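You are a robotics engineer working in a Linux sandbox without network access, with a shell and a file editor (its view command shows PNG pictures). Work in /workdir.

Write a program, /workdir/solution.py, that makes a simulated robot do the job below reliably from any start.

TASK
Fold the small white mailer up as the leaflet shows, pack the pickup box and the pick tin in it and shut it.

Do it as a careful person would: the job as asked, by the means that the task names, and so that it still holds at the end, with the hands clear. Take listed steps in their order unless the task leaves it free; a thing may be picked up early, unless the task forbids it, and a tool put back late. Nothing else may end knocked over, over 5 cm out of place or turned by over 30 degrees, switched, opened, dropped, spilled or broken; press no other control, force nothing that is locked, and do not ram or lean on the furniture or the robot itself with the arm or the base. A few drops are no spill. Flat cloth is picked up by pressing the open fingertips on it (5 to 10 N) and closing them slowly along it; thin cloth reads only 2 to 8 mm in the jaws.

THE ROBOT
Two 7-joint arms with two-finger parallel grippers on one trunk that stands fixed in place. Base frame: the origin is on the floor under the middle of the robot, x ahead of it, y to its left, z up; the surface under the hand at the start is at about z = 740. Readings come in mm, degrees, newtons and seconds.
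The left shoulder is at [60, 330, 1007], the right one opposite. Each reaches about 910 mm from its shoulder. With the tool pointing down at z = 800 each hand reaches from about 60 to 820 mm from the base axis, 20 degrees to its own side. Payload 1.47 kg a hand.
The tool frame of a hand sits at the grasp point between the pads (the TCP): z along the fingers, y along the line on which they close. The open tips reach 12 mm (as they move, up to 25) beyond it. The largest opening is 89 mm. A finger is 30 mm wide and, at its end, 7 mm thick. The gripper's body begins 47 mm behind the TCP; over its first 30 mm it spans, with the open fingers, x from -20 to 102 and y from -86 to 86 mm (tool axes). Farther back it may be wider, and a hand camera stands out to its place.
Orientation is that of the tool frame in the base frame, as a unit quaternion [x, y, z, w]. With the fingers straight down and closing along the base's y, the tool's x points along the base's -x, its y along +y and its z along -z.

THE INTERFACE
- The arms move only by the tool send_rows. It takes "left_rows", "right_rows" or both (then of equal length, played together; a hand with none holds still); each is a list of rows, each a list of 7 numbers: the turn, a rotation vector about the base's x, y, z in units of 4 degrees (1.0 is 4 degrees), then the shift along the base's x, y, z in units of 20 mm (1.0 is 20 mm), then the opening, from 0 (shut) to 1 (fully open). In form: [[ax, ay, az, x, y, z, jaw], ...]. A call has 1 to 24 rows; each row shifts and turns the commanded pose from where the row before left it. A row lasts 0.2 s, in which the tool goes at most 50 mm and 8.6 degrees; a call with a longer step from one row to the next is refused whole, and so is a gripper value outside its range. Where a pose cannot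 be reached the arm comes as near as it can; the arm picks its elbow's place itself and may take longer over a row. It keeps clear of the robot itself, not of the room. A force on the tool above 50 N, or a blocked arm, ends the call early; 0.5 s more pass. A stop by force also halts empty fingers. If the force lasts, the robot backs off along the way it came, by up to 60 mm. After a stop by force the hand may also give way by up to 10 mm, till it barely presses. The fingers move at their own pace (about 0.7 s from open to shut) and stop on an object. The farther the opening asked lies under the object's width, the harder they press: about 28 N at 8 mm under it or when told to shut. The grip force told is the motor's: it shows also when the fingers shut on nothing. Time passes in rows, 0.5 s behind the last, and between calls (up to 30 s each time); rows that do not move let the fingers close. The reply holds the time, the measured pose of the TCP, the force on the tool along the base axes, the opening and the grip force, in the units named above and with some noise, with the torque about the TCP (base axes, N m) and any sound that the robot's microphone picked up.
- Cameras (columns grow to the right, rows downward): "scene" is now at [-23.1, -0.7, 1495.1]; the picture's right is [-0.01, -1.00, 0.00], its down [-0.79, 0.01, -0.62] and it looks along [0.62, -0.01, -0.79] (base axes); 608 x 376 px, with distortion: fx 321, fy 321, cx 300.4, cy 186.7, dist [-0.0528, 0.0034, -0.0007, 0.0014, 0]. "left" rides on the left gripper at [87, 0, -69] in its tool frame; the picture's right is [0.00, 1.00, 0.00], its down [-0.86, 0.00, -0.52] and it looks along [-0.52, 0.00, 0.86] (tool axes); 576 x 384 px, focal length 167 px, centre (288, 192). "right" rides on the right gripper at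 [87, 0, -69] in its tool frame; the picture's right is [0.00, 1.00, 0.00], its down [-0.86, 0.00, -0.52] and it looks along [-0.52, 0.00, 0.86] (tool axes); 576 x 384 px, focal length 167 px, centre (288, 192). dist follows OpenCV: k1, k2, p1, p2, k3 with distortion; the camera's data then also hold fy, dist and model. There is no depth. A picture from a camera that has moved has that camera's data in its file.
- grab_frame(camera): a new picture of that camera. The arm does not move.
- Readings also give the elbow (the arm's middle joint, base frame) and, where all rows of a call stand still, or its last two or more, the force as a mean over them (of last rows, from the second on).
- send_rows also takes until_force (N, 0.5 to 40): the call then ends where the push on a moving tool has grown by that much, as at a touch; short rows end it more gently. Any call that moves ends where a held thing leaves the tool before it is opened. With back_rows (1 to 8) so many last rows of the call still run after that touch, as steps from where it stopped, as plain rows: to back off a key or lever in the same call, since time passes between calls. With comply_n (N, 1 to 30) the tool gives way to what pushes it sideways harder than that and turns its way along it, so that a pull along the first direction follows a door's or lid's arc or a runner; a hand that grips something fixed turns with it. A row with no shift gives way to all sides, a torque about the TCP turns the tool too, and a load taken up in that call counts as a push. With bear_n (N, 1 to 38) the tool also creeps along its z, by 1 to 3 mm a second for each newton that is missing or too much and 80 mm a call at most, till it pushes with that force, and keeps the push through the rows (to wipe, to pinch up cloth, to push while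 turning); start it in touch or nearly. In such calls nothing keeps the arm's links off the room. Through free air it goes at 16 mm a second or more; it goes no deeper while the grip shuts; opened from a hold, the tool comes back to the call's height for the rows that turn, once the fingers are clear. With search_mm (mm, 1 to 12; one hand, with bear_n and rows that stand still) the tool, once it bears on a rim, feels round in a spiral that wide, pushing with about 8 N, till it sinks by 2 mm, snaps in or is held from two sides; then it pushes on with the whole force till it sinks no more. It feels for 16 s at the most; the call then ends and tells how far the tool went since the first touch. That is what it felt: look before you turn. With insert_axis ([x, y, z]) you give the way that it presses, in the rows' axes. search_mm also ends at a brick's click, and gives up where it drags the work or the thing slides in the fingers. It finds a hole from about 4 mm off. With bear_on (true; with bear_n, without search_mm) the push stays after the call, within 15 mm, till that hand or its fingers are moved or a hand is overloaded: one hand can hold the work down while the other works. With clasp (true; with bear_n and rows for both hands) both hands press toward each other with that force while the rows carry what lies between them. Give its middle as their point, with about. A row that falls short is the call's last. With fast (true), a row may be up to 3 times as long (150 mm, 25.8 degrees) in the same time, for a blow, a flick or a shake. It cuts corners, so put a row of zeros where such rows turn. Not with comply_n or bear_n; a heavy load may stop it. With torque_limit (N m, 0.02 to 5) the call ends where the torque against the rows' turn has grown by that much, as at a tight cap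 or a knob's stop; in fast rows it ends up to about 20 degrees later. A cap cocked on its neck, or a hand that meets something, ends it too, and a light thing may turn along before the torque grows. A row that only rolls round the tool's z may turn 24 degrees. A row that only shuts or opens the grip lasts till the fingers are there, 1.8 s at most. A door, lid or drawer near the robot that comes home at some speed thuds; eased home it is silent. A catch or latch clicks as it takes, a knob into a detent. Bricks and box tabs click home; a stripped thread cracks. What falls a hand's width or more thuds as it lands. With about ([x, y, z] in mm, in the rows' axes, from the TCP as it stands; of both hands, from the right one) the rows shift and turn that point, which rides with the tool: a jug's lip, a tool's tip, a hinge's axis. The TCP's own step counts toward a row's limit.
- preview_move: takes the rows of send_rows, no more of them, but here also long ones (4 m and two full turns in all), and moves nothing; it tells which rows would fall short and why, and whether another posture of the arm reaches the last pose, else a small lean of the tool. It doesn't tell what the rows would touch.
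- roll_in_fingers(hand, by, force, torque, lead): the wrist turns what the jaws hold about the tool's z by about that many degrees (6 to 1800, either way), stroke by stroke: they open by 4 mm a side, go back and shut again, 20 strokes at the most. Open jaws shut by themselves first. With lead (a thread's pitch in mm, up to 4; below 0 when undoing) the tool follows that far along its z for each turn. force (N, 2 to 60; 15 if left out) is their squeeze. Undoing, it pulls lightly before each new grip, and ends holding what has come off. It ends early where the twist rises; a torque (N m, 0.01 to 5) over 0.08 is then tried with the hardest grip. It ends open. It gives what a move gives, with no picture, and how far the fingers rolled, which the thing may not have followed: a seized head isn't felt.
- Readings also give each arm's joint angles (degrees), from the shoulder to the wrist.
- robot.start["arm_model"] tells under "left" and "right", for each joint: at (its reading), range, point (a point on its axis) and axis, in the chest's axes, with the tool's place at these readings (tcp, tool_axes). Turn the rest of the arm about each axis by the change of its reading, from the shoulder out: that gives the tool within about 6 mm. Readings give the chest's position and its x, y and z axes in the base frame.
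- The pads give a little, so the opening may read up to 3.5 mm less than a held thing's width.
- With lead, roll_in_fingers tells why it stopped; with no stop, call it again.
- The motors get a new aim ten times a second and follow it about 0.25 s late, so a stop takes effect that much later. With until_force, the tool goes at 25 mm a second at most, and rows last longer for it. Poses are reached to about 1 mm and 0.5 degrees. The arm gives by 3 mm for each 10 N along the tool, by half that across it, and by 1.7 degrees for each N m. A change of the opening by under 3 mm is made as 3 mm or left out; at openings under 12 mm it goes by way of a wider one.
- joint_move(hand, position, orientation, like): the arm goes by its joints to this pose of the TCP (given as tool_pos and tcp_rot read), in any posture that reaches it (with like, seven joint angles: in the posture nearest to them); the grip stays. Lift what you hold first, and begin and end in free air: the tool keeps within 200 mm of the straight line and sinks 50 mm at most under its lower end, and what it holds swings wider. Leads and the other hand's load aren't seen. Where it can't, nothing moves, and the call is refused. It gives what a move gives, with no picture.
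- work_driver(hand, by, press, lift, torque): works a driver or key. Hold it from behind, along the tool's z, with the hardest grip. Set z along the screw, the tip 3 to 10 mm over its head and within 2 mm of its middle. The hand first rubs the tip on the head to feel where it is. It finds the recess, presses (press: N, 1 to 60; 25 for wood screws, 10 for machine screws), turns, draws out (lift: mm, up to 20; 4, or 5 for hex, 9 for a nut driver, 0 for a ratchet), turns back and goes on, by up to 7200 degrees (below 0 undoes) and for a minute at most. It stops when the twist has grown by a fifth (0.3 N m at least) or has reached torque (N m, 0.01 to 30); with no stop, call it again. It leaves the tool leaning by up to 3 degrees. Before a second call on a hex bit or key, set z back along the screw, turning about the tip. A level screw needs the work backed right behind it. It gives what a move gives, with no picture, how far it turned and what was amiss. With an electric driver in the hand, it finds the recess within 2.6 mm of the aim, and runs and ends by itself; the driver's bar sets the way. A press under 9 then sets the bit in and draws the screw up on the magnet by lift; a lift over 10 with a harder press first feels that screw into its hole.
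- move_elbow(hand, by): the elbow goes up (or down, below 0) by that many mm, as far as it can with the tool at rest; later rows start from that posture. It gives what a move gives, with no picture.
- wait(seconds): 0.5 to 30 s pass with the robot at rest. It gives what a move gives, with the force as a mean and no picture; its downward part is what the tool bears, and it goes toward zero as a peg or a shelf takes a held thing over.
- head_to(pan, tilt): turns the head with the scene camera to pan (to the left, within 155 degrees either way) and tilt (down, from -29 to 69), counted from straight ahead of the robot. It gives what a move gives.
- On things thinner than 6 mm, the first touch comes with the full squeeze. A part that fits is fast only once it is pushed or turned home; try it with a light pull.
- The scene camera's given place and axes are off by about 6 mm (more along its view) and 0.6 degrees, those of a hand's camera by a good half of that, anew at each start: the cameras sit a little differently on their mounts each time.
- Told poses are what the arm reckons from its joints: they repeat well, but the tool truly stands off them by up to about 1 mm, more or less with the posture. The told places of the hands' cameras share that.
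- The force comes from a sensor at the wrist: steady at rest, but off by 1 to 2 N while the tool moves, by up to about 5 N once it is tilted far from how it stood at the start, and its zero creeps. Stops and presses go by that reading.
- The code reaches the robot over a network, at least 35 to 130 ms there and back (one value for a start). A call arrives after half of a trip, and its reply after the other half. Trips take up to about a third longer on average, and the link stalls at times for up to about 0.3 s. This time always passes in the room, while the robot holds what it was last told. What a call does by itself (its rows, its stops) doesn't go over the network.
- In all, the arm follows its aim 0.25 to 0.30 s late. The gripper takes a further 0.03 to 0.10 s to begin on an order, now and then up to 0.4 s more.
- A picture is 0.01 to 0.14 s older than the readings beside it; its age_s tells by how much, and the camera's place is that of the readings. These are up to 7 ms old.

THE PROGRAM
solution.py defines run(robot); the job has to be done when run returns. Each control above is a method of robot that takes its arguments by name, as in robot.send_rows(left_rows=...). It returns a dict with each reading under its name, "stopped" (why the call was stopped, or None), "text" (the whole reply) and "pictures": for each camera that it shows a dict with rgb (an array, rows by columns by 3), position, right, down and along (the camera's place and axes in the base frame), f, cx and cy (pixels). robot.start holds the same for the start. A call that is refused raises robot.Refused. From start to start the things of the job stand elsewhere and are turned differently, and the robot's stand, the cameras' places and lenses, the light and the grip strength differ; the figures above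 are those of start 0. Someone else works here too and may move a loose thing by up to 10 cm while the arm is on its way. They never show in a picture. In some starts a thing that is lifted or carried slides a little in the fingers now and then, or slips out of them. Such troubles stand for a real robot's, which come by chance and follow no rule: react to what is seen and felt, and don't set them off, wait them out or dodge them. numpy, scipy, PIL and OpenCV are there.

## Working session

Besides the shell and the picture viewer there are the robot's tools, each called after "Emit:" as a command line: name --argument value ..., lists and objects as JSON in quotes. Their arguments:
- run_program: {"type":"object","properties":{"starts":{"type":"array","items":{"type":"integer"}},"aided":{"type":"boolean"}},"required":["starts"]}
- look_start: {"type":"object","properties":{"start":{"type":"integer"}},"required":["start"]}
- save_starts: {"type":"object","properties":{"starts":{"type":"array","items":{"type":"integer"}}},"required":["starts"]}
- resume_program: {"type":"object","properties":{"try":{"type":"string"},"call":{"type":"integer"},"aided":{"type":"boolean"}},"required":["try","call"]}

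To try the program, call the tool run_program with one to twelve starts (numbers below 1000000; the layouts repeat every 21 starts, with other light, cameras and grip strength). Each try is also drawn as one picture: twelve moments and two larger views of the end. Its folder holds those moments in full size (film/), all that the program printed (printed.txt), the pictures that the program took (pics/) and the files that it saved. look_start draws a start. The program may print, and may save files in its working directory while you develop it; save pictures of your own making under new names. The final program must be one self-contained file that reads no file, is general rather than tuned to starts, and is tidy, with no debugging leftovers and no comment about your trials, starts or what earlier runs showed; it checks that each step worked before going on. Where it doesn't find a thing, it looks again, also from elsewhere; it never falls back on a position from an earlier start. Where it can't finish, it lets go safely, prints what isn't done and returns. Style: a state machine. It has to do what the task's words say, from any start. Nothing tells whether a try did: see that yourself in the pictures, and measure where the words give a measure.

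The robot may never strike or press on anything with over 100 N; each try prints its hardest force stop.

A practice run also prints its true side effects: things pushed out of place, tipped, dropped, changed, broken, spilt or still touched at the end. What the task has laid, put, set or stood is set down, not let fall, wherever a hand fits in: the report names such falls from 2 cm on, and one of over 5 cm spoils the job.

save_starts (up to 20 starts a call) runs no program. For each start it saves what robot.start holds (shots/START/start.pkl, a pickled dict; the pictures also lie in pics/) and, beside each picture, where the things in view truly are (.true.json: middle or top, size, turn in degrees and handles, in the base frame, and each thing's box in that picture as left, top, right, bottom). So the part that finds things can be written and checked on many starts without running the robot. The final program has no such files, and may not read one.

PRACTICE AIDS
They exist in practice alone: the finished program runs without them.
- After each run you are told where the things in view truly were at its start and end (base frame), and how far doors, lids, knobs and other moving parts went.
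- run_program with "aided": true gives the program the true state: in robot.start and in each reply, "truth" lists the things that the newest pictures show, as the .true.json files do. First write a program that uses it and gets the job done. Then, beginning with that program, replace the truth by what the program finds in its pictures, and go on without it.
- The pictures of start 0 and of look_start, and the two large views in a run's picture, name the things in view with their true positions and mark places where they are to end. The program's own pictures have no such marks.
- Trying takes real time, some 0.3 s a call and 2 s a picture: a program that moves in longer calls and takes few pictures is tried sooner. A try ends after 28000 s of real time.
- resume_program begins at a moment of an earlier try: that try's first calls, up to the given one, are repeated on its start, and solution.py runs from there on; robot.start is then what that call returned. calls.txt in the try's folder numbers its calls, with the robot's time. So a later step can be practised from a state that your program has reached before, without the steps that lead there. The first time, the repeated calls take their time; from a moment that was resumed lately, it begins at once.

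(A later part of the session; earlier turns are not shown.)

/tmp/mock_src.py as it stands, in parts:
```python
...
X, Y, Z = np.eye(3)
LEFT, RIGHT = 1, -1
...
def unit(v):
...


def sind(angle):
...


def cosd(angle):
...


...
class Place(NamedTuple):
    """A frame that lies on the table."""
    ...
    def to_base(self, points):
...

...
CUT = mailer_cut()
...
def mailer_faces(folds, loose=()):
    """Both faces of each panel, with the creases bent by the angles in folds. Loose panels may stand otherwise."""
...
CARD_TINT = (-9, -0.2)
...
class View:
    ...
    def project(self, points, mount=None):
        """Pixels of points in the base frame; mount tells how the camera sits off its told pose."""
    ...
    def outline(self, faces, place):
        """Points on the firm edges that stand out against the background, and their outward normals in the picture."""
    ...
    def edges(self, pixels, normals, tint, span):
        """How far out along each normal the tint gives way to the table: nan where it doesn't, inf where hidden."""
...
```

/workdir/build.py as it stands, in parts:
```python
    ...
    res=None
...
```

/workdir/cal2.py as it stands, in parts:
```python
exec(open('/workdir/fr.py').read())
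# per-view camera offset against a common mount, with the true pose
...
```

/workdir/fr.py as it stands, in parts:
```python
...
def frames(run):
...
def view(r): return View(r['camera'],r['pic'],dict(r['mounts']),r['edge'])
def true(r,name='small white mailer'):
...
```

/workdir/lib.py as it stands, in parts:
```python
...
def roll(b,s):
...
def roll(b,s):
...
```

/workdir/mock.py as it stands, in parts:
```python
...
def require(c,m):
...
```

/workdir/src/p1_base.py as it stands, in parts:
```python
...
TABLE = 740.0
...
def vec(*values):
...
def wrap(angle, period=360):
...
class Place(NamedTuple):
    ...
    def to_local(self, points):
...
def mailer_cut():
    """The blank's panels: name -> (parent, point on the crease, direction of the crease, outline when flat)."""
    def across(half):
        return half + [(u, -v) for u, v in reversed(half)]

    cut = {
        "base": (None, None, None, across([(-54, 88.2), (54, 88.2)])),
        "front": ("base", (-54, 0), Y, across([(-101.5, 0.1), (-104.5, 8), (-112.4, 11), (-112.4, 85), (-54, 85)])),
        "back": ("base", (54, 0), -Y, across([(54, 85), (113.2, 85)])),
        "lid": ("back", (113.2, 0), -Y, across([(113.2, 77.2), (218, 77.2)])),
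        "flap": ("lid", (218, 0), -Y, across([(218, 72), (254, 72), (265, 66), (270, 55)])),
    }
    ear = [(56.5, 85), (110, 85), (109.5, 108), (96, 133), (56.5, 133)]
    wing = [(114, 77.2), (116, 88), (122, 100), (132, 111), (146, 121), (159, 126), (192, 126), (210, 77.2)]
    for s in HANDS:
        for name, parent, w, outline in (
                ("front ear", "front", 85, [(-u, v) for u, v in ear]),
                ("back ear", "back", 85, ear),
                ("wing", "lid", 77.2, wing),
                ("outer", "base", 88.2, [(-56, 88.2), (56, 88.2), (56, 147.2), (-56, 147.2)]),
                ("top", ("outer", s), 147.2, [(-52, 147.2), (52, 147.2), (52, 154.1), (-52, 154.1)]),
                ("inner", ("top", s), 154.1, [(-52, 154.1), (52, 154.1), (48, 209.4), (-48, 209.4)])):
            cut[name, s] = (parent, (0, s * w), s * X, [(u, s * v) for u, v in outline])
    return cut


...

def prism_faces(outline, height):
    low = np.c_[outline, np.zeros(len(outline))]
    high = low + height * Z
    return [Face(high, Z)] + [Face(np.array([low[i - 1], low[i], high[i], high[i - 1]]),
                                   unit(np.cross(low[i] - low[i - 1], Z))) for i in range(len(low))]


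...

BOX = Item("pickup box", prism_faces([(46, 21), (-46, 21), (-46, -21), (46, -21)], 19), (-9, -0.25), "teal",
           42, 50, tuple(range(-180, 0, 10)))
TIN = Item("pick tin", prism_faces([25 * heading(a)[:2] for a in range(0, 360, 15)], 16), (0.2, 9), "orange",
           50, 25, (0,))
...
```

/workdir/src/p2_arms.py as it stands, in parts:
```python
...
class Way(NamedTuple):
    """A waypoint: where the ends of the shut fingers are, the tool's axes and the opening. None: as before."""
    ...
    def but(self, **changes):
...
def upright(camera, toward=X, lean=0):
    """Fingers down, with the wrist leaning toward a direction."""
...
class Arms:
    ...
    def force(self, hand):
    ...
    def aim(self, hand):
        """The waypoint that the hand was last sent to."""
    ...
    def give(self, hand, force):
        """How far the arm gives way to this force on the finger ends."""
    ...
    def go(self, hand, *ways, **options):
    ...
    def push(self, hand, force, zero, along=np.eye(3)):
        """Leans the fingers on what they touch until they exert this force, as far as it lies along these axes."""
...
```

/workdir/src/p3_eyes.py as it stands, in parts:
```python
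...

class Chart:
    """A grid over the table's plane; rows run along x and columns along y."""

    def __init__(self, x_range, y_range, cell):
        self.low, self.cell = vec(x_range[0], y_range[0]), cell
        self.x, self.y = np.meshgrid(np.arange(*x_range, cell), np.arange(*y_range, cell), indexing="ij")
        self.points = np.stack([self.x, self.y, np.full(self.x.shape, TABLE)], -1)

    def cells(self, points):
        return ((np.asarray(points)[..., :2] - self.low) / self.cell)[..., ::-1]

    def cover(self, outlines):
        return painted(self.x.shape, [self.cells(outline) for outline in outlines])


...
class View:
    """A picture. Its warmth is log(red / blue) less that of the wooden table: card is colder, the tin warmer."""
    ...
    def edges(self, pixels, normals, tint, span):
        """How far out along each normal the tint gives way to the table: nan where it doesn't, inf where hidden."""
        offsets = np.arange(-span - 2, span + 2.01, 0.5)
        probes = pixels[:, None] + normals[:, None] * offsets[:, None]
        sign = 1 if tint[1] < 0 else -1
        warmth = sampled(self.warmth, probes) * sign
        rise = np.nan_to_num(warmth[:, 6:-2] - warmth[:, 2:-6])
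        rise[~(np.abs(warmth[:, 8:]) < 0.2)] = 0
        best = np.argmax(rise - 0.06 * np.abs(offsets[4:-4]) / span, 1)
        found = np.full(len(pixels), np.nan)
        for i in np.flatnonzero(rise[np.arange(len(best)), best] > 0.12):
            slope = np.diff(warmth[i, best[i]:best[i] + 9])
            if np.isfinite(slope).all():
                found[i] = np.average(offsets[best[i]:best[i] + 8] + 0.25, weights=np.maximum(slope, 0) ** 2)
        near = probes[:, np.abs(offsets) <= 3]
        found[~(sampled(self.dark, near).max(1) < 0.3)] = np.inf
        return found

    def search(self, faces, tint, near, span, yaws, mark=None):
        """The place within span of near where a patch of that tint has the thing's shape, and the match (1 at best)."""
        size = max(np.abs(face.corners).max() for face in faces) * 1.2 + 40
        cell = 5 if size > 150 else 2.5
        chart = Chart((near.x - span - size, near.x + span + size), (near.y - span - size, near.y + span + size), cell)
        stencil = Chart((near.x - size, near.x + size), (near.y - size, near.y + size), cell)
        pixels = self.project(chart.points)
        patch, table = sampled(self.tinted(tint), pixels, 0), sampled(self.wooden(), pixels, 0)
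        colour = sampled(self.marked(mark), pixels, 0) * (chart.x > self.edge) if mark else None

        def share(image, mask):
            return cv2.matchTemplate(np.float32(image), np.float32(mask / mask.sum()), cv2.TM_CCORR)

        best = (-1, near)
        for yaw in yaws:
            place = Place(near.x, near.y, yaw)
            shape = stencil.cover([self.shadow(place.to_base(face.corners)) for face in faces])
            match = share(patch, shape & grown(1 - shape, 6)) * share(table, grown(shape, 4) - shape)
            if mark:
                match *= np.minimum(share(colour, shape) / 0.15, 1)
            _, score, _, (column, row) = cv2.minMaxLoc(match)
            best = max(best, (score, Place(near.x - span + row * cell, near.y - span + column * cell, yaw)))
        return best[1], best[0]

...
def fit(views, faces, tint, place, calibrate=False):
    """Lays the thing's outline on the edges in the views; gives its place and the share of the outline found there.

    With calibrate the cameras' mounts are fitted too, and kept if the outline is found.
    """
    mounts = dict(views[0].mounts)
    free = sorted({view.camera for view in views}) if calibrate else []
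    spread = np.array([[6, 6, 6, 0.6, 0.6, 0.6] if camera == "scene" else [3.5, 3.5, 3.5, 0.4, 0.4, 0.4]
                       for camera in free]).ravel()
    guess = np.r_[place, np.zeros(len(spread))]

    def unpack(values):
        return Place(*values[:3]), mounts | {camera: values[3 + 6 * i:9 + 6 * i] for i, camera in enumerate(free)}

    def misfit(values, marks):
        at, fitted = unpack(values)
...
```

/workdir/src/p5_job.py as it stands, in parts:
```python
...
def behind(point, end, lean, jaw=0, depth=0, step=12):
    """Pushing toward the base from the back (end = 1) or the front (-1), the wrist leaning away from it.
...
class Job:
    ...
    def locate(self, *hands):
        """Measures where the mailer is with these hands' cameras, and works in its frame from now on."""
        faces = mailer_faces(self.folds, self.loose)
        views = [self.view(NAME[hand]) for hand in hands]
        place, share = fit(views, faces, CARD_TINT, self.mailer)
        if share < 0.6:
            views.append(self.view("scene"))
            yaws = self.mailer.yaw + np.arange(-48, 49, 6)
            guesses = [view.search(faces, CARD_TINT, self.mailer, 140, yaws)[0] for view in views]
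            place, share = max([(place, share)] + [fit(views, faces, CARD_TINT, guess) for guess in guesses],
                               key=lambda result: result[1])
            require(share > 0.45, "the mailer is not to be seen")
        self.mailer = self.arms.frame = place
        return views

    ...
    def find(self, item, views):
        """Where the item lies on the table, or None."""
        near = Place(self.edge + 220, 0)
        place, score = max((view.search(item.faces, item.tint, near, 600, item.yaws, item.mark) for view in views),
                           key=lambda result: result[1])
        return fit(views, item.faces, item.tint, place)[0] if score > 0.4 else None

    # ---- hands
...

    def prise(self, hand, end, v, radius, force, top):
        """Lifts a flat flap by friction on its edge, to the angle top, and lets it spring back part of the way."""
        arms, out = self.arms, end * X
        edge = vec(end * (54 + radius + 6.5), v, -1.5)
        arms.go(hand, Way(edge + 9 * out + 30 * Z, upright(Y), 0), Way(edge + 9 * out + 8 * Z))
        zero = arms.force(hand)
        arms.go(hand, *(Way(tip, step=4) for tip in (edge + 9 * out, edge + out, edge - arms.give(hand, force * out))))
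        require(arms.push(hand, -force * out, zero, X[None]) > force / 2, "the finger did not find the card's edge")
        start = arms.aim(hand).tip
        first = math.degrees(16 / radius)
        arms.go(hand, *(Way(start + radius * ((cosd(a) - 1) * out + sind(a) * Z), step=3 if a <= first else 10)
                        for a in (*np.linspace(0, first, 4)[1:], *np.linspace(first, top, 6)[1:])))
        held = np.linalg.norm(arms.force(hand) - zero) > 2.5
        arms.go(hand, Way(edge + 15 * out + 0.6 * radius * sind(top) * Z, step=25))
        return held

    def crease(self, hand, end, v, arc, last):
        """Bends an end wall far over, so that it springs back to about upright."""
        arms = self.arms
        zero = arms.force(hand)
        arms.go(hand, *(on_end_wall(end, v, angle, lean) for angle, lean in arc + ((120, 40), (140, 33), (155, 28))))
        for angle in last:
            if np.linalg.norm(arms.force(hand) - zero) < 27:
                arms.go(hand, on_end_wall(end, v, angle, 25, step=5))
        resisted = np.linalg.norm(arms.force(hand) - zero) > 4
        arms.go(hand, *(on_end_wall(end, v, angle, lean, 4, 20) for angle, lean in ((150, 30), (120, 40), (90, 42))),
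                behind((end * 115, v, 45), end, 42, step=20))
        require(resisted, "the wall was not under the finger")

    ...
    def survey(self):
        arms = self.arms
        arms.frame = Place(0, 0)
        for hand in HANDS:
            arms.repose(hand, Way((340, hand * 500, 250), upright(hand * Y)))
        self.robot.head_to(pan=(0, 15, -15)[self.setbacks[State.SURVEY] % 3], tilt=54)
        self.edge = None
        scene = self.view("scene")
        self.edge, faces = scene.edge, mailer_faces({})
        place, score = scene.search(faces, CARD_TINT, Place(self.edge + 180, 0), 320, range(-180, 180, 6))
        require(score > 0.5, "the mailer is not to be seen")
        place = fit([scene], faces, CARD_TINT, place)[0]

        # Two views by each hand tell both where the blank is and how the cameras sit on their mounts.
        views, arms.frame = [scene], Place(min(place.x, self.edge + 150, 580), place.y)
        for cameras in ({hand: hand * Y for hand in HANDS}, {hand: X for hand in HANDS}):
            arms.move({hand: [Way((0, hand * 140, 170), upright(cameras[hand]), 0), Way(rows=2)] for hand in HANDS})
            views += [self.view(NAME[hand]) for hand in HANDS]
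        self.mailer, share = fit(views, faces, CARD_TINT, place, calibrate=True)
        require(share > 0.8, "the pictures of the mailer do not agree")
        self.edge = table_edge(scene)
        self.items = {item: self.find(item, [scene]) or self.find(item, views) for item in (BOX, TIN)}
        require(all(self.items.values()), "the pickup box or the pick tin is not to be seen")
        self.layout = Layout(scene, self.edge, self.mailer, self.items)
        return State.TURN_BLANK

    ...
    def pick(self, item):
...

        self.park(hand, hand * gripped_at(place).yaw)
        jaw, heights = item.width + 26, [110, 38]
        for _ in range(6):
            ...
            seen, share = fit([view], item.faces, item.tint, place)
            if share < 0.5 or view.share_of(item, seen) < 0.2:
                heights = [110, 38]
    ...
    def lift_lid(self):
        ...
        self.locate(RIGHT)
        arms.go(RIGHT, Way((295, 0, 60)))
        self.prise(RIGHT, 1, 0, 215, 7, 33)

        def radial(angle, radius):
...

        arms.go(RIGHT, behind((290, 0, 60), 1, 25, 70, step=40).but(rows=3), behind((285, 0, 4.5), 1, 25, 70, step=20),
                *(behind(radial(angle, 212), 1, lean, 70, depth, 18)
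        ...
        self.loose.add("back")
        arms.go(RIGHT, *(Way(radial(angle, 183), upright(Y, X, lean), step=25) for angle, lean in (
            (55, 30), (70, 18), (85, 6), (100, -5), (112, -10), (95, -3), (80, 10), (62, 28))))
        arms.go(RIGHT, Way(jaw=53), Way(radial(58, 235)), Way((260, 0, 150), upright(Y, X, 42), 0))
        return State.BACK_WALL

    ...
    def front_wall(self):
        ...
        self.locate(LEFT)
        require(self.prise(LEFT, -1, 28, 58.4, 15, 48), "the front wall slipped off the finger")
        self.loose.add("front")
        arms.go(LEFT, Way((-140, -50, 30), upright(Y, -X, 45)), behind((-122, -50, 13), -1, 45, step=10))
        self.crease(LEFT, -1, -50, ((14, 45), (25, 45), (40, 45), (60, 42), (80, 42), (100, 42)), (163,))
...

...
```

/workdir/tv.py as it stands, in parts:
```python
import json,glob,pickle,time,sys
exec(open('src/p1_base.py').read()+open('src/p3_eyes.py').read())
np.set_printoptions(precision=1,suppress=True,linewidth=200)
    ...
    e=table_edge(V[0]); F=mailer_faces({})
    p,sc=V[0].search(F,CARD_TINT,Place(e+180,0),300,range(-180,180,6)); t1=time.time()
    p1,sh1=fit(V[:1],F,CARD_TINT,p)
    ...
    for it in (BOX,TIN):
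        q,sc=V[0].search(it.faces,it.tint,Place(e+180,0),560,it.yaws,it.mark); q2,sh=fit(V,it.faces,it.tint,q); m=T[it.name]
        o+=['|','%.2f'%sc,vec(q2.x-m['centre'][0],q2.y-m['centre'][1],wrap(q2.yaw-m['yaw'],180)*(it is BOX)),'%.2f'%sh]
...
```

```bash
cd /workdir; cat > cal3.py <<'E'
exec(open('/workdir/fr.py').read())
from scipy.sparse import lil_matrix
faces=mailer_faces({})
E=[]
for name,(par,pt,ax,ol) in CUT.items():
    ol=np.array(ol,float); c=ol.mean(0)
    for a,b in zip(ol,np.roll(ol,-1,0)):
        n=unit([b[1]-a[1],a[0]-b[0]]); n=n*np.sign(n@((a+b)/2-c))
        m=(a+b)/2; E.append((a,b,n,(name if isinstance(name,str) else name[0],round(m[0],1),round(abs(m[1]),1))))
def near(p):
    d=[np.linalg.norm(p-(a+(b-a)*np.clip((p-a)@(b-a)/((b-a)@(b-a)),0,1))) for a,b,_,_ in E]; return int(np.argmin(d))
keys=sorted({e[3] for e in E}); D=[]; cams={}; sess={}
for run in sys.argv[1:]:
    F=frames(run)
    for n,r in F.items():
        if r['camera']=='scene' or r['folds'] or (n-2 in F and F[n-2]['camera']==r['camera'] and n-1 in F): continue
        v=view(r); p,nn=v.outline(faces,true(r))
        if len(p)<50: continue
        x=F[max(F)]['mounts'][r['camera']].copy()
        for span in (8,4,3):
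            px=v.project(true(r).to_base(p),x); f=v.edges(px,nn,CARD_TINT,span); g=np.isfinite(f); q=(px+nn*np.nan_to_num(f,posinf=0)[:,None])[g]
            res=lambda x:np.r_[((v.project(true(r).to_base(p[g]),x)-q)*nn[g]).sum(1),x*.01]
            x=least_squares(res,x,loss='soft_l1',f_scale=.7).x
        if g.sum()<80: continue
        ids=[near(k[:2]) for k in p[g]]
        D.append(dict(v=v,p=p[g],q=q,n=nn[g],N=np.array([[*E[i][2],0] for i in ids]),k=np.array([keys.index(E[i][3]) for i in ids]),t=true(r),c=cams.setdefault((run,r['camera']),len(cams)),s=sess.setdefault((run,tuple(true(r))),len(sess))))
K=len(keys); C=len(cams); S=len(sess); print(K,C,S,len(D))
def res(x):
    off=x[:K]; M=x[K:K+6*C].reshape(-1,6); P=x[K+6*C:K+6*C+3*S].reshape(-1,3); U=x[K+6*C+3*S:-1].reshape(-1,6); o=[]
    for i,d in enumerate(D):
        pl=Place(*(np.array(d['t'])+P[d['s']]))
        o.append(((d['v'].project(pl.to_base(d['p']+d['N']*off[d['k']][:,None]),M[d['c']]+U[i])-d['q'])*d['n']).sum(1)+x[-1])
    return np.concatenate(o+[off*.3,(M/[5,5,5,.5,.5,.5]).ravel(),(P/.3).ravel(),(U/[.5,.5,.5,.1,.1,.1]).ravel()])
x=least_squares(res,np.zeros(K+6*C+3*S+6*len(D)+1),loss='soft_l1',f_scale=.5,max_nfev=12).x
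cnt=np.bincount(np.concatenate([d['k'] for d in D]),minlength=K)
for k,o,c in zip(keys,x,cnt):
    if c>8: print(k,'%.2f'%o,c)
print('px bias',x[-1]); print(np.round(x[K:K+6*C].reshape(-1,6),1)); print('mad',np.median(np.abs(res(x))))
print(np.round(x[K+6*C+3*S:-1].reshape(-1,6).std(0),2).tolist())
E
time python3 cal3.py 046_start16 046_start0 046_start9
```

```text
50 6 6 35
('back', np.float64(83.6), np.float64(85.0)) 0.35 11
('back ear', np.float64(76.2), np.float64(133.0)) 1.49 393
('back ear', np.float64(102.8), np.float64(120.5)) 0.08 307
('back ear', np.float64(109.8), np.float64(96.5)) 0.04 182
('flap', np.float64(236.0), np.float64(72.0)) 0.20 248
('flap', np.float64(259.5), np.float64(69.0)) -0.50 102
('flap', np.float64(267.5), np.float64(60.5)) -0.71 68
('flap', np.float64(270.0), np.float64(0.0)) -0.13 374
('front', np.float64(-112.4), np.float64(48.0)) 0.19 975
('front', np.float64(-108.4), np.float64(9.5)) 0.13 127
('front', np.float64(-103.0), np.float64(4.0)) 0.24 125
('front', np.float64(-101.5), np.float64(0.0)) 0.51 31
('front', np.float64(-83.2), np.float64(85.0)) 0.52 15
('front ear', np.float64(-109.8), np.float64(96.5)) 0.07 249
('front ear', np.float64(-102.8), np.float64(120.5)) 0.05 267
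('front ear', np.float64(-76.2), np.float64(133.0)) 1.52 321
('inner', np.float64(-50.0), np.float64(181.8)) -0.31 439
('inner', np.float64(0.0), np.float64(209.4)) 1.79 723
('inner', np.float64(50.0), np.float64(181.8)) -0.16 449
('lid', np.float64(165.6), np.float64(77.2)) 0.33 67
('lid', np.float64(218.0), np.float64(0.0)) -0.21 26
('outer', np.float64(-56.0), np.float64(117.7)) -0.77 103
('outer', np.float64(0.0), np.float64(147.2)) 0.61 39
('outer', np.float64(56.0), np.float64(117.7)) -0.71 108
('top', np.float64(-52.0), np.float64(150.6)) -0.95 36
('top', np.float64(52.0), np.float64(150.6)) -0.84 38
('wing', np.float64(115.0), np.float64(82.6)) -1.40 11
('wing', np.float64(119.0), np.float64(94.0)) -1.99 122
('wing', np.float64(127.0), np.float64(105.5)) -2.54 161
('wing', np.float64(139.0), np.float64(116.0)) -2.42 138
('wing', np.float64(152.5), np.float64(123.5)) -0.76 119
('wing', np.float64(175.5), np.float64(126.0)) 0.57 257
('wing', np.float64(201.0), np.float64(101.6)) 1.00 410
px bias 0.4138630810411547
[[ 3.5 -1.8  7.6  0.2 -0.2  0.4]
 [-2.1  0.1 -4.1  0.2 -0.   0.5]
 [ 1.2  0.8 -1.1 -0.3 -0.1  0.2]
 [-1.5 -2.4 -6.   0.1 -0.2  0.3]
 [-1.  -0.4 -0.7  0.1  0.2 -0.4]
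 [ 0.1  0.5 -0.8  0.2  0.1  0.2]]
mad 0.14266587205390713
[0.39, 0.15, 0.62, 0.04, 0.07, 0.06]
real	0m14.858s
user	0m17.029s
sys	0m0.368s
```

```bash
cd /workdir; python3 - <<'E'
p=open('src/p1_base.py').read()
p=p.replace("ear = [(56.5, 85), (110, 85), (109.5, 108), (96, 133), (56.5, 133)]","ear = [(56.5, 85), (110, 85), (109.5, 108), (95.3, 134.5), (56.5, 134.5)]")
p=p.replace("wing = [(114, 77.2), (116, 88), (122, 100), (132, 111), (146, 121), (159, 126), (192, 126), (210, 77.2)]","wing = [(115, 77.2), (118, 87.5), (124, 98.5), (134, 109), (147, 119.5), (159, 126.5), (193, 126.5), (211, 77.2)]")
p=p.replace("[(-56, 88.2), (56, 88.2), (56, 147.2), (-56, 147.2)]","[(-55.3, 88.2), (55.3, 88.2), (55.3, 147.5), (-55.3, 147.5)]")
p=p.replace("[(-52, 147.2), (52, 147.2), (52, 154.1), (-52, 154.1)]","[(-51.3, 147.2), (51.3, 147.2), (51.3, 154.1), (-51.3, 154.1)]")
p=p.replace("[(-52, 154.1), (52, 154.1), (48, 209.4), (-48, 209.4)]","[(-51.8, 154.1), (51.8, 154.1), (47.8, 211), (-47.8, 211)]")
p=p.replace("(254, 72), (265, 66), (270, 55)","(253.5, 72), (264.5, 65.5), (270, 54)")
p=p.replace('''def prism_faces(outline, height):
    low = np.c_[outline, np.zeros(len(outline))]
    high = low + height * Z
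''','''def prism_faces(outline, bottom, top):
    low, high = (np.c_[outline, np.full(len(outline), z)] for z in (bottom, top))
''')
p=p.replace("(46, -21)], 19)","(46, -21)], 0, 19)").replace("range(0, 360, 15)], 16)","range(0, 360, 15)], 8, 16)")
open('src/p1_base.py','w').write(p)
p=open('src/p3_eyes.py').read()
p=p.replace("found[i] = np.average(offsets[best[i]:best[i] + 8] + 0.25, weights=np.maximum(slope, 0) ** 2)","found[i] = np.average(offsets[best[i]:best[i] + 8] + 0.25, weights=np.maximum(slope, 0) ** 2) - FRINGE")
p=p.replace("class Chart:",'FRINGE = 0.4  # pixels by which a colour spreads beyond its edge\n\n\nclass Chart:')
p=p.replace("[6, 6, 6, 0.6, 0.6, 0.6] if camera == \"scene\" else [3.5, 3.5, 3.5, 0.4, 0.4, 0.4]","[6, 6, 6, 0.6, 0.6, 0.6] if camera == \"scene\" else [4, 4, 4, 0.4, 0.4, 0.4]")
open('src/p3_eyes.py','w').write(p)
E
python3 cal3.py 046_start16 046_start0 046_start9 | awk '{ if ($(NF-1)>0.45 || $(NF-1)<-0.45 || NF<4 || /\[/) print }' | sed 's/np.float64//g'
cat > ev.py <<'E'
exec(open('/workdir/fr.py').read())
def err(p,t): return np.r_[t.to_local(vec(p.x,p.y,TABLE))[:2],wrap(p.yaw-t.yaw)]
for run in sys.argv[1:]:
    F=frames(run); mounts={c:np.zeros(6) for c in('scene','left','right')}; N=sorted(F)
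    V=lambda n:View(F[n]['camera'],F[n]['pic'],mounts,F[n]['edge'])
    t=true(F[N[4]]); p,s=fit([V(n) for n in N[:5]],mailer_faces({}),CARD_TINT,Place(t.x+5,t.y-5,t.yaw),calibrate=True)
    print(run,err(p,t),'%.2f'%s,mounts['left'],mounts['right'])
    i=5
    while i<len(N):
        g=[N[i]]; i+=1
        while i<len(N) and N[i]==g[-1]+1: g.append(N[i]); i+=1
        r=F[g[0]]
        if any('pick' in w for w in r['where']):
            for it in (BOX,TIN):
                if it.name in r['T']:
                    t=true(r,it.name)
                    if np.linalg.norm(np.array(r['pic']['position'][:2])-t[:2])<120:
                        p,s=fit([V(g[0])],it.faces,it.tint,t); print('  ',g,it.name,err(p,t),'%.2f'%s)
            continue
        t=true(r); p,s=fit([V(n) for n in g],mailer_faces(r['folds'],r['loose']),CARD_TINT,Place(*r['mailer']))
        print('  ',g,r['where'][0],err(p,t),'%.2f'%s)
E
python3 ev.py 046_start16 046_start0 046_start9
```

```text
50 6 6 35
('inner', (-49.8), (182.6)) -0.51 440
('wing', (153.0), (123.0)) -0.59 120
px bias 0.07728724895589734
[[ 3.  -0.5  5.8  0.4 -0.5  0.4]
 [-1.2  0.  -2.7  0.2 -0.3  0.5]
 [ 0.5  0.4 -0.6 -0.2 -0.1  0.5]
 [-0.1 -1.2 -4.1  0.2 -0.6  0.3]
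 [-0.7 -0.2 -0.5  0.1  0.2 -0.4]
 [ 0.1  0.3 -0.4  0.1  0.   0.2]]
mad 0.19470721266351376
[0.31, 0.13, 0.55, 0.06, 0.1, 0.07]
046_start16 [ 0.3 -1.1  0.1] 0.95 [ 3.7 -1.5  8.8  0.3 -0.3  0.3] [-3.  -0.1 -4.5  0.2  0.   0.5]
   [11, 12] step:1526 [ 0.2 -1.   0.1] 0.93
   [14, 15] step:1526 [ 0.4 -1.3  0.2] 0.89
   [19, 20] step:1526 [0.3 0.  0.5] 0.89
   [22, 23] step:1526 [ 0.6 -0.5  0.6] 0.96
   [28] step:1526 [ 0.9 -0.5  0.6] 1.00
   [47, 48] step:1526 [-0.6 -2.2  0.2] 0.87
   [52] step:1526 [-0.2 -2.2  0.3] 0.93
046_start0 [ 0.7  0.4 -0.5] 0.98 [ 1.3  2.  -1.3 -0.2  0.  -0.1] [-2.6 -3.  -7.4  0.1  0.   0. ]
   [11, 12] step:1526 [ 0.7  0.4 -0.5] 0.99
   [14, 15] step:1526 [ 1.4  0.9 -0.5] 0.89
   [19, 20] step:1526 [ 0.1  0.1 -0.4] 0.93
   [22, 23] step:1526 [ 0.1  0.8 -0.4] 0.97
   [29] step:1526 [-0.4  0.9 -0.5] 0.99
046_start9 [ 0.7  0.5 -0.1] 0.98 [-1.7 -0.8 -0.2 -0.   0.4 -0.4] [-0.1  0.2 -0.5  0.1  0.1  0.1]
   [11, 12] step:1526 [ 0.6  0.5 -0.1] 0.97
   [18] pickup box [ 1.6  0.2 -1.3] 0.63
   [20] pickup box [ 1.5  0.6 -1.6] 0.59
   [29, 30] step:1526 [ 0.7  0.3 -0. ] 0.99
   [32, 33] step:1526 [ 0.7  0.6 -0.1] 0.93
   [37, 38] step:1526 [ 0.2  0.5 -0.6] 0.91
   [40, 41] step:1526 [ 0.2  0.6 -0.6] 0.97
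   [46] step:1526 [ 0.1  0.5 -0.6] 0.99
```

```bash
cd /workdir; python3 - <<'E'
p=open('src/p5_job.py').read()
a=p.index("    def prise(self"); b=p.index("    def crease(self")
p=p[:a]+'''    def prise(self, hand, end, v, edge, radius, jaw, lean, force, top):
        """Lifts a flat panel by a pad's friction on its edge, to the angle top, and lets it spring part way back."""
        arms, out = self.arms, end * X

        def pad(u, z, step):
            return behind((end * u, v, z), end, lean, jaw, step=step)

        arms.go(hand, pad(edge + 12, 40, 40), pad(edge + 12, 9, 15))
        zero = arms.force(hand)
        touch = pad(edge, -1, 4)
        arms.go(hand, pad(edge + 12, -1, 4), touch, touch.but(tip=touch.tip - arms.give(hand, force * out)))
        require(arms.push(hand, -force * out, zero, X[None]) > force / 2, "the finger did not find the card's edge")
        start, first = arms.aim(hand).tip, math.degrees(16 / radius)
        arms.go(hand, *(Way(start + radius * ((cosd(a) - 1) * out + sind(a) * Z), step=4 if a <= first else 10)
                        for a in (*np.linspace(0, first, 3)[1:], *np.linspace(first, top, 6)[1:])))
        held = np.linalg.norm(arms.force(hand) - zero) > 2.5
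        arms.go(hand, pad(edge + 15, radius * sind(top), 20))
        require(held, "the card's edge slipped off the finger")

'''+p[b:]
p=p.replace('''        arms.go(RIGHT, Way((295, 0, 60)))
        self.prise(RIGHT, 1, 0, 215, 7, 33)
''','''        self.prise(RIGHT, 1, 0, edge=270, radius=180, jaw=70, lean=9, force=6, top=36)
''')
p=p.replace('''behind((290, 0, 60), 1, 25, 70, step=40).but(rows=3), behind((285, 0, 4.5), 1, 25, 70, step=20),''','''behind((295, 0, 60), 1, 25, 70, step=40), behind((285, 0, 6), 1, 25, 70, step=20),''')
p=p.replace('''        arms.go(RIGHT, *(Way(radial(angle, 183), upright(Y, X, lean), step=25) for angle, lean in (
            (55, 30), (70, 18), (85, 6), (100, -5), (112, -10), (95, -3), (80, 10), (62, 28))))
''','''        arms.go(RIGHT, *(Way(radial(angle, radius), upright(Y, X, lean), step=25) for angle, radius, lean in (
            (55, 181, 30), (70, 181, 18), (85, 181, 6), (100, 181, -5), (112, 181, -10), (95, 179, -3), (80, 178, 10),
            (62, 177, 28))))
''')
p=p.replace('''        require(self.prise(LEFT, -1, 28, 58.4, 15, 48), "the front wall slipped off the finger")
''','''        self.prise(LEFT, -1, 28, edge=112.4, radius=58.4, jaw=30, lean=11, force=11, top=48)
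''')
p=p.replace('''arms.go(LEFT, Way((-140, -50, 30), upright(Y, -X, 45)), behind''','''arms.go(LEFT, Way((-145, -50, 35), upright(Y, -X, 45), 0), behind''')
p=p.replace('''        near = Place(self.edge + 220, 0)
        place, score = max((view.search(item.faces, item.tint, near, 600, item.yaws, item.mark) for view in views),
                           key=lambda result: result[1])
        return fit(views, item.faces, item.tint, place)[0] if score > 0.4 else None
''','''        near = Place(self.edge + 200, 0)
        place, score = max((view.search(item.faces, item.tint, near, (200, 600), item.yaws, item.mark) for view in views),
                           key=lambda result: result[1])
        return fit(views, item.faces, item.tint, place)[0] if score > 0.3 else None
''')
p=p.replace("self.mailer, 140, yaws)","self.mailer, (140, 140), yaws)").replace("Place(self.edge + 180, 0), 320,","Place(self.edge + 180, 0), (200, 320),")
p=p.replace("if share < 0.5 or view.share_of","if share < 0.35 or view.share_of")
open('src/p5_job.py','w').write(p)
p=open('src/p3_eyes.py').read()
p=p.replace('''        chart = Chart((near.x - span - size, near.x + span + size), (near.y - span - size, near.y + span + size), cell)
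''','''        low, high = np.subtract(near[:2], span), np.add(near[:2], span)
        chart = Chart((low[0] - size, high[0] + size), (low[1] - size, high[1] + size), cell)
''')
p=p.replace("Place(near.x - span + row * cell, near.y - span + column * cell, yaw)","Place(low[0] + row * cell, low[1] + column * cell, yaw)")
p=p.replace('"""The place within span of near where a patch of that tint has the thing\'s shape, and the match (1 at best)."""','"""Where, within span (x, y) of near, a patch of that tint has the thing\'s shape, and the match (1 at best)."""')
open('src/p3_eyes.py','w').write(p)
t=open('tv.py').read().replace("Place(e+180,0),300,","Place(e+180,0),(200,320),").replace("Place(e+180,0),560,","Place(e+200,0),(200,600),"); open('tv.py','w').write(t)
E
python3 mock.py 16 | tail -16; python3 build.py sb=1
```

```text
The mailer is folded, packed and shut.
start 16 edge 330 turned [445  15 -65] square [470. -45.   0.] t 457 calls 211 pics 46
      back_wall:1143 left jump 33
      front_wall:1159 left jump 29
      front_wall:1160>crease:950 arms close (10-gap) 18
      front_wall:1160>crease:953 arms close (10-gap) 25
      front_wall:1160>crease:955 left jump 33
      front_wall:1160>crease:955 arms close (10-gap) 14
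      ears:1200 right jump 37
      ears:1197 left jump 50
      ears:1200 left jump 61
      right_wall:1280>roll_inner_wall:1229 right reach 12
      pack_box:1312>pack:1292 right reach 9
      wings:1341>park:913 right reach 5
      shut_lid:1380 left reach 10
      shut_lid:1384 arms close (10-gap) 3
```

Emit:
run_program --starts '[16,0,9]' --aided true

```text
start 16: the program ran to its end; ended at 353 s after 195 calls; force stops 0; side effects: none; picture: runs/048_start16/film.png
truly, at the start (base frame, mm): small white mailer middle [471.0, -55.0, 741.0], turned -97.0 degrees; pickup box middle [539.0, 278.0, 749.0], turned -98.0 degrees; small white mailer inside top [475.0, -56.0, 743.0], turned -97.0 degrees; pick tin middle [532.0, -305.0, 748.0], turned 9.0 degrees; small white mailer left inner wall middle [494.0, 127.0, 741.0], turned to 0.0 degrees (shut 90.0, open 0.0); small white mailer left wall top middle [490.0, 95.0, 741.0], turned to 0.0 degrees (shut 90.0, open 0.0); small white mailer left front ear middle [403.0, 63.0, 741.0], turned to -0.0 degrees (shut 90.0, open 0.0); small white mailer left outer wall middle [486.0, 62.0, 741.0], turned to -0.0 degrees (shut 90.0, open 0.0); small white mailer right inner wall middle [449.0, -237.0, 741.0], turned to 0.0 degrees (shut 90.0, open 0.0); small white mailer right wall top middle [453.0, -205.0, 741.0], turned to 0.0 degrees (shut 90.0, open 0.0); small white mailer right outer wall middle [457.0, -172.0, 741.0], turned to -0.0 degrees (shut 90.0, open 0.0); small white mailer right front ear middle [376.0, -153.0, 741.0], turned to -0.0 degrees (shut 90.0, open 0.0); small white mailer left back ear middle [566.0, 43.0, 741.0], turned to 0.0 degrees (shut 90.0, open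 0.0); small white mailer right back ear middle [539.0, -173.0, 741.0], turned to 0.0 degrees (shut 90.0, open 0.0); small white mailer front wall middle [389.0, -45.0, 741.0], turned to 0.0 degrees (shut 90.0, open 0.0); small white mailer left lid wing middle [648.0, 22.0, 741.0], turned to 0.0 degrees (shut 90.0, open 0.0)
truly, at the end (base frame, mm): small white mailer middle [465.0, -19.0, 741.0], turned -93.0 degrees; pickup box middle [547.0, 291.0, 749.0], turned -99.0 degrees; small white mailer inside top [469.0, -19.0, 743.0], turned -93.0 degrees; pick tin middle [532.0, -305.0, 748.0], turned 9.0 degrees; small white mailer left inner wall middle [470.0, 86.0, 803.0], turned to 61.5 degrees (shut 90.0, open 0.0); small white mailer left wall top middle [471.0, 112.0, 786.0], turned to 46.7 degrees (shut 90.0, open 0.0); small white mailer left front ear middle [433.0, 73.0, 773.0], turned to 77.6 degrees (shut 90.0, open 0.0); small white mailer left back ear middle [509.0, 71.0, 775.0], turned to 72.3 degrees (shut 90.0, open 0.0); small white mailer left outer wall middle [470.0, 91.0, 762.0], turned to 43.9 degrees (shut 90.0, open 0.0); small white mailer left lid wing middle [570.0, 75.0, 842.0], turned to 0.0 degrees (shut 90.0, open 0.0); small white mailer right lid wing middle [561.0, -122.0, 841.0], turned to -0.8 degrees (shut 90.0, open 0.0); small white mailer right front ear middle [425.0, -105.0, 773.0], turned to 82.3 degrees (shut 90.0, open 0.0); small white mailer right back ear middle [500.0, -112.0, 775.0], turned to 74.5 degrees (shut 90.0, open 0.0); small white mailer lid middle [565.0, -24.0, 841.0], turned to -19.7 degrees (shut 90.0, open 0.0); small white mailer front wall middle [406.0, -16.0, 770.0], turned to 79.6 degrees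 (shut 90.0, open 0.0); small white mailer back wall middle [527.0, -22.0, 770.0], turned to 74.5 degrees (shut 90.0, open 0.0)
truly, parts that move: small white mailer left inner wall turns from 90 (shut) to 0 (open) degrees: 0 at the start, 0 to 110.6 on the way, 61.5 at the end; small white mailer left wall top turns from 90 (shut) to 0 (open) degrees: 0 at the start, 0 to 91.1 on the way, 46.7 at the end; small white mailer left front ear turns from 90 (shut) to 0 (open) degrees: -0 at the start, -53.4 to 153.5 on the way, 77.6 at the end; small white mailer left outer wall turns from 90 (shut) to 0 (open) degrees: -0 at the start, -0 to 98.3 on the way, 43.9 at the end; small white mailer right inner wall turns from 90 (shut) to 0 (open) degrees: 0 at the start, 0 to 0 on the way, -0 at the end; small white mailer right wall top turns from 90 (shut) to 0 (open) degrees: 0 at the start, 0 to 0 on the way, -0 at the end; small white mailer right outer wall turns from 90 (shut) to 0 (open) degrees: -0 at the start, -0 to 1.9 on the way, 0 at the end; small white mailer right front ear turns from 90 (shut) to 0 (open) degrees: -0 at the start, -53.4 to 156.8 on the way, 82.3 at the end
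call 163 LEFT_WALL: the side wall sprang open
call 193 LEFT_WALL: the side wall is not doubled between the jaws
stop before LEFT_WALL call 195 t 352.8 L=-20 B=75 F=80 rbe=74 lbe=72 rfe=82 lfe=78 li=62 lt=47 lo=44
end t 352.8 calls 195 T=-1 L=-20 B=75 F=80 rbe=74 lbe=72 rfe=82 lfe=78 li=62 lt=47 lo=44 rw=-1 ro=1

start 0: the program ran to its end; ended at 265 s after 153 calls; force stops 0; side effects: none; picture: runs/048_start0/film.png
truly, at the start (base frame, mm): small white mailer middle [568.0, -66.0, 741.0], turned -94.0 degrees; pickup box middle [579.0, 262.0, 749.0], turned -73.0 degrees; small white mailer inside top [572.0, -66.0, 743.0], turned -94.0 degrees; pick tin middle [594.0, -343.0, 748.0], turned -3.0 degrees; small white mailer right inner wall middle [555.0, -248.0, 741.0], turned to 0.0 degrees (shut 90.0, open 0.0); small white mailer right wall top middle [557.0, -216.0, 741.0], turned to 0.0 degrees (shut 90.0, open 0.0); small white mailer right outer wall middle [560.0, -183.0, 741.0], turned to -0.0 degrees (shut 90.0, open 0.0); small white mailer right front ear middle [478.0, -168.0, 741.0], turned to -0.0 degrees (shut 90.0, open 0.0); small white mailer right back ear middle [642.0, -180.0, 741.0], turned to 0.0 degrees (shut 90.0, open 0.0); small white mailer front wall middle [485.0, -59.0, 741.0], turned to 0.0 degrees (shut 90.0, open 0.0); small white mailer right lid wing middle [726.0, -176.0, 741.0], turned to 0.0 degrees (shut 90.0, open 0.0); small white mailer back wall middle [652.0, -72.0, 741.0], turned to -0.0 degrees (shut 90.0, open 0.0); small white mailer lid middle [733.0, -78.0, 741.0], turned to -0.0 degrees (shut 90.0, open 0.0); lamp jewel middle [448.0, -230.0, 585.0], turned -90.0 degrees; small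 white mailer left front ear middle [494.0, 49.0, 741.0], turned to -0.0 degrees (shut 90.0, open 0.0); amplifier chassis middle [520.0, 455.0, 624.0], turned -90.0 degrees
truly, at the end (base frame, mm): small white mailer middle [494.0, -46.0, 741.0], turned -90.0 degrees; pickup box middle [579.0, 262.0, 749.0], turned -73.0 degrees; small white mailer inside top [498.0, -46.0, 743.0], turned -90.0 degrees; pick tin middle [594.0, -343.0, 748.0], turned -3.0 degrees; small white mailer left lid wing middle [592.0, 52.0, 843.0], turned to 0.1 degrees (shut 90.0, open 0.0); small white mailer right lid wing middle [591.0, -145.0, 843.0], turned to -0.3 degrees (shut 90.0, open 0.0); small white mailer left inner wall middle [494.0, 45.0, 803.0], turned to 61.2 degrees (shut 90.0, open 0.0); small white mailer left wall top middle [494.0, 74.0, 794.0], turned to 51.2 degrees (shut 90.0, open 0.0); small white mailer tuck flap middle [633.0, -46.0, 909.0], turned to -0.7 degrees (shut 90.0, open 0.0); small white mailer right back ear middle [533.0, -139.0, 775.0], turned to 70.0 degrees (shut 90.0, open 0.0); small white mailer lid middle [591.0, -46.0, 843.0], turned to -16.3 degrees (shut 90.0, open 0.0); small white mailer left back ear middle [533.0, 43.0, 775.0], turned to 80.8 degrees (shut 90.0, open 0.0); small white mailer right front ear middle [457.0, -139.0, 773.0], turned to 70.3 degrees (shut 90.0, open 0.0); small white mailer left front ear middle [458.0, 43.0, 773.0], turned to 80.9 degrees (shut 90.0, open 0.0); small white mailer left outer wall middle [494.0, 59.0, 766.0], turned to 56.3 degrees (shut 90.0, open 0.0); small white mailer right wall top middle [493.0, -197.0, 742.0], turned to 0.0 degrees (shut 90.0, open 0.0)
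truly, parts that move: small white mailer right inner wall turns from 90 (shut) to 0 (open) degrees: 0 at the start, 0 to 0 on the way, 0 at the end; small white mailer right wall top turns from 90 (shut) to 0 (open) degrees: 0 at the start, 0 to 0 on the way, 0 at the end; small white mailer right outer wall turns from 90 (shut) to 0 (open) degrees: -0 at the start, -0 to 0.7 on the way, 0.7 at the end; small white mailer right front ear turns from 90 (shut) to 0 (open) degrees: -0 at the start, -57 to 156.2 on the way, 70.3 at the end; small white mailer right back ear turns from 90 (shut) to 0 (open) degrees: 0 at the start, -28.7 to 152 on the way, 70 at the end; small white mailer front wall turns from 90 (shut) to 0 (open) degrees: 0 at the start, 0 to 155.6 on the way, 80.2 at the end; small white mailer right lid wing turns from 90 (shut) to 0 (open) degrees: 0 at the start, -0.3 to 0 on the way, -0.3 at the end; small white mailer back wall turns from 90 (shut) to 0 (open) degrees: -0 at the start, -0 to 147.9 on the way, 74.4 at the end
call 141 LEFT_WALL: the side wall sprang open
call 151 LEFT_WALL: the mailer is not to be seen
stop before LEFT_WALL call 153 t 265.4 L=-16 B=74 F=80 lbe=81 rbe=70 rfe=70 lfe=81 li=61 lt=52 lo=56
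end t 265.4 calls 153 T=-1 L=-16 B=74 F=80 lbe=81 rbe=70 rfe=70 lfe=81 li=61 lt=52 lo=56

start 9: the program ran to its end; ended at 376 s after 213 calls; force stops 0; side effects: none; picture: runs/048_start9/film.png
truly, at the start (base frame, mm): small white mailer middle [599.0, -135.0, 741.0], turned -90.0 degrees; pickup box middle [603.0, 231.0, 749.0], turned -111.0 degrees; small white mailer inside top [603.0, -135.0, 743.0], turned -90.0 degrees; pick tin middle [622.0, -406.0, 748.0], turned 3.0 degrees; small white mailer right front ear middle [517.0, -244.0, 741.0], turned to -0.0 degrees (shut 90.0, open 0.0); small white mailer right wall top middle [599.0, -286.0, 741.0], turned to 0.0 degrees (shut 90.0, open 0.0); small white mailer right outer wall middle [599.0, -253.0, 741.0], turned to -0.0 degrees (shut 90.0, open 0.0); small white mailer right inner wall middle [599.0, -318.0, 741.0], turned to 0.0 degrees (shut 90.0, open 0.0); small white mailer front wall middle [516.0, -135.0, 741.0], turned to 0.0 degrees (shut 90.0, open 0.0); small white mailer left front ear middle [517.0, -26.0, 741.0], turned to -0.0 degrees (shut 90.0, open 0.0); small white mailer left inner wall middle [599.0, 48.0, 741.0], turned to 0.0 degrees (shut 90.0, open 0.0); small white mailer left wall top middle [599.0, 16.0, 741.0], turned to 0.0 degrees (shut 90.0, open 0.0); small white mailer left outer wall middle [599.0, -17.0, 741.0], turned to -0.0 degrees (shut 90.0, open 0.0); small white mailer right back ear middle [681.0, -243.0, 741.0], turned to 0.0 degrees (shut 90.0, open 0.0); small white mailer left back ear middle [681.0, -26.0, 741.0], turned to 0.0 degrees (shut 90.0, open 0.0); small white mailer back wall middle [683.0, -135.0, 741.0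], turned to -0.0 degrees (shut 90.0, open 0.0)
truly, at the end (base frame, mm): small white mailer middle [494.0, -28.0, 741.0], turned -89.0 degrees; pickup box middle [616.0, 246.0, 749.0], turned -112.0 degrees; small white mailer inside top [498.0, -28.0, 743.0], turned -89.0 degrees; pick tin middle [622.0, -406.0, 748.0], turned 3.0 degrees; small white mailer right lid wing middle [568.0, -125.0, 851.0], turned to 0.0 degrees (shut 90.0, open 0.0); small white mailer right back ear middle [530.0, -124.0, 770.0], turned to 60.1 degrees (shut 90.0, open 0.0); small white mailer right front ear middle [461.0, -126.0, 770.0], turned to 59.6 degrees (shut 90.0, open 0.0); small white mailer left lid wing middle [564.0, 72.0, 851.0], turned to 0.0 degrees (shut 90.0, open 0.0); small white mailer lid middle [566.0, -27.0, 850.0], turned to -16.0 degrees (shut 90.0, open 0.0); small white mailer left wall top middle [492.0, 57.0, 801.0], turned to 88.8 degrees (shut 90.0, open 0.0); small white mailer right outer wall middle [496.0, -146.0, 742.0], turned to 0.2 degrees (shut 90.0, open 0.0); small white mailer right inner wall middle [497.0, -200.0, 768.0], turned to 0.1 degrees (shut 90.0, open 0.0); small white mailer back wall middle [549.0, -27.0, 771.0], turned to 87.9 degrees (shut 90.0, open 0.0); small white mailer front wall middle [439.0, -29.0, 771.0], turned to 88.0 degrees (shut 90.0, open 0.0); small white mailer right wall top middle [497.0, -178.0, 744.0], turned to 46.6 degrees (shut 90.0, open 0.0); small white mailer tuck flap middle [590.0, -26.0, 925.0], turned to -0.4 degrees (shut 90.0, open 0.0)
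truly, parts that move: small white mailer right front ear turns from 90 (shut) to 0 (open) degrees: -0 at the start, -38.6 to 152.3 on the way, 59.6 at the end; small white mailer right wall top turns from 90 (shut) to 0 (open) degrees: 0 at the start, 0 to 46.9 on the way, 46.6 at the end; small white mailer right outer wall turns from 90 (shut) to 0 (open) degrees: -0 at the start, -0 to 5.9 on the way, 0.2 at the end; small white mailer right inner wall turns from 90 (shut) to 0 (open) degrees: 0 at the start, 0 to 6.5 on the way, 0.1 at the end; small white mailer front wall turns from 90 (shut) to 0 (open) degrees: 0 at the start, 0 to 150.4 on the way, 88 at the end; small white mailer left front ear turns from 90 (shut) to 0 (open) degrees: -0 at the start, -38.6 to 152 on the way, 89.4 at the end; small white mailer left inner wall turns from 90 (shut) to 0 (open) degrees: 0 at the start, 0 to 110.4 on the way, 90.6 at the end; small white mailer left wall top turns from 90 (shut) to 0 (open) degrees: 0 at the start, 0 to 97.3 on the way, 88.8 at the end
call 186 RIGHT_WALL: the side wall is not doubled between the jaws
call 211 RIGHT_WALL: the side wall is not doubled between the jaws
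stop before RIGHT_WALL call 213 t 376.0 L=-16 B=88 F=87 lbe=90 rbe=60 rfe=59 lfe=90 li=91 lt=89 lo=90 rt=47
end t 376.0 calls 213 T=-0 L=-16 B=88 F=87 lbe=90 rbe=60 rfe=59 lfe=90 li=91 lt=89 lo=90 ri=0 rt=47 ro=0
```

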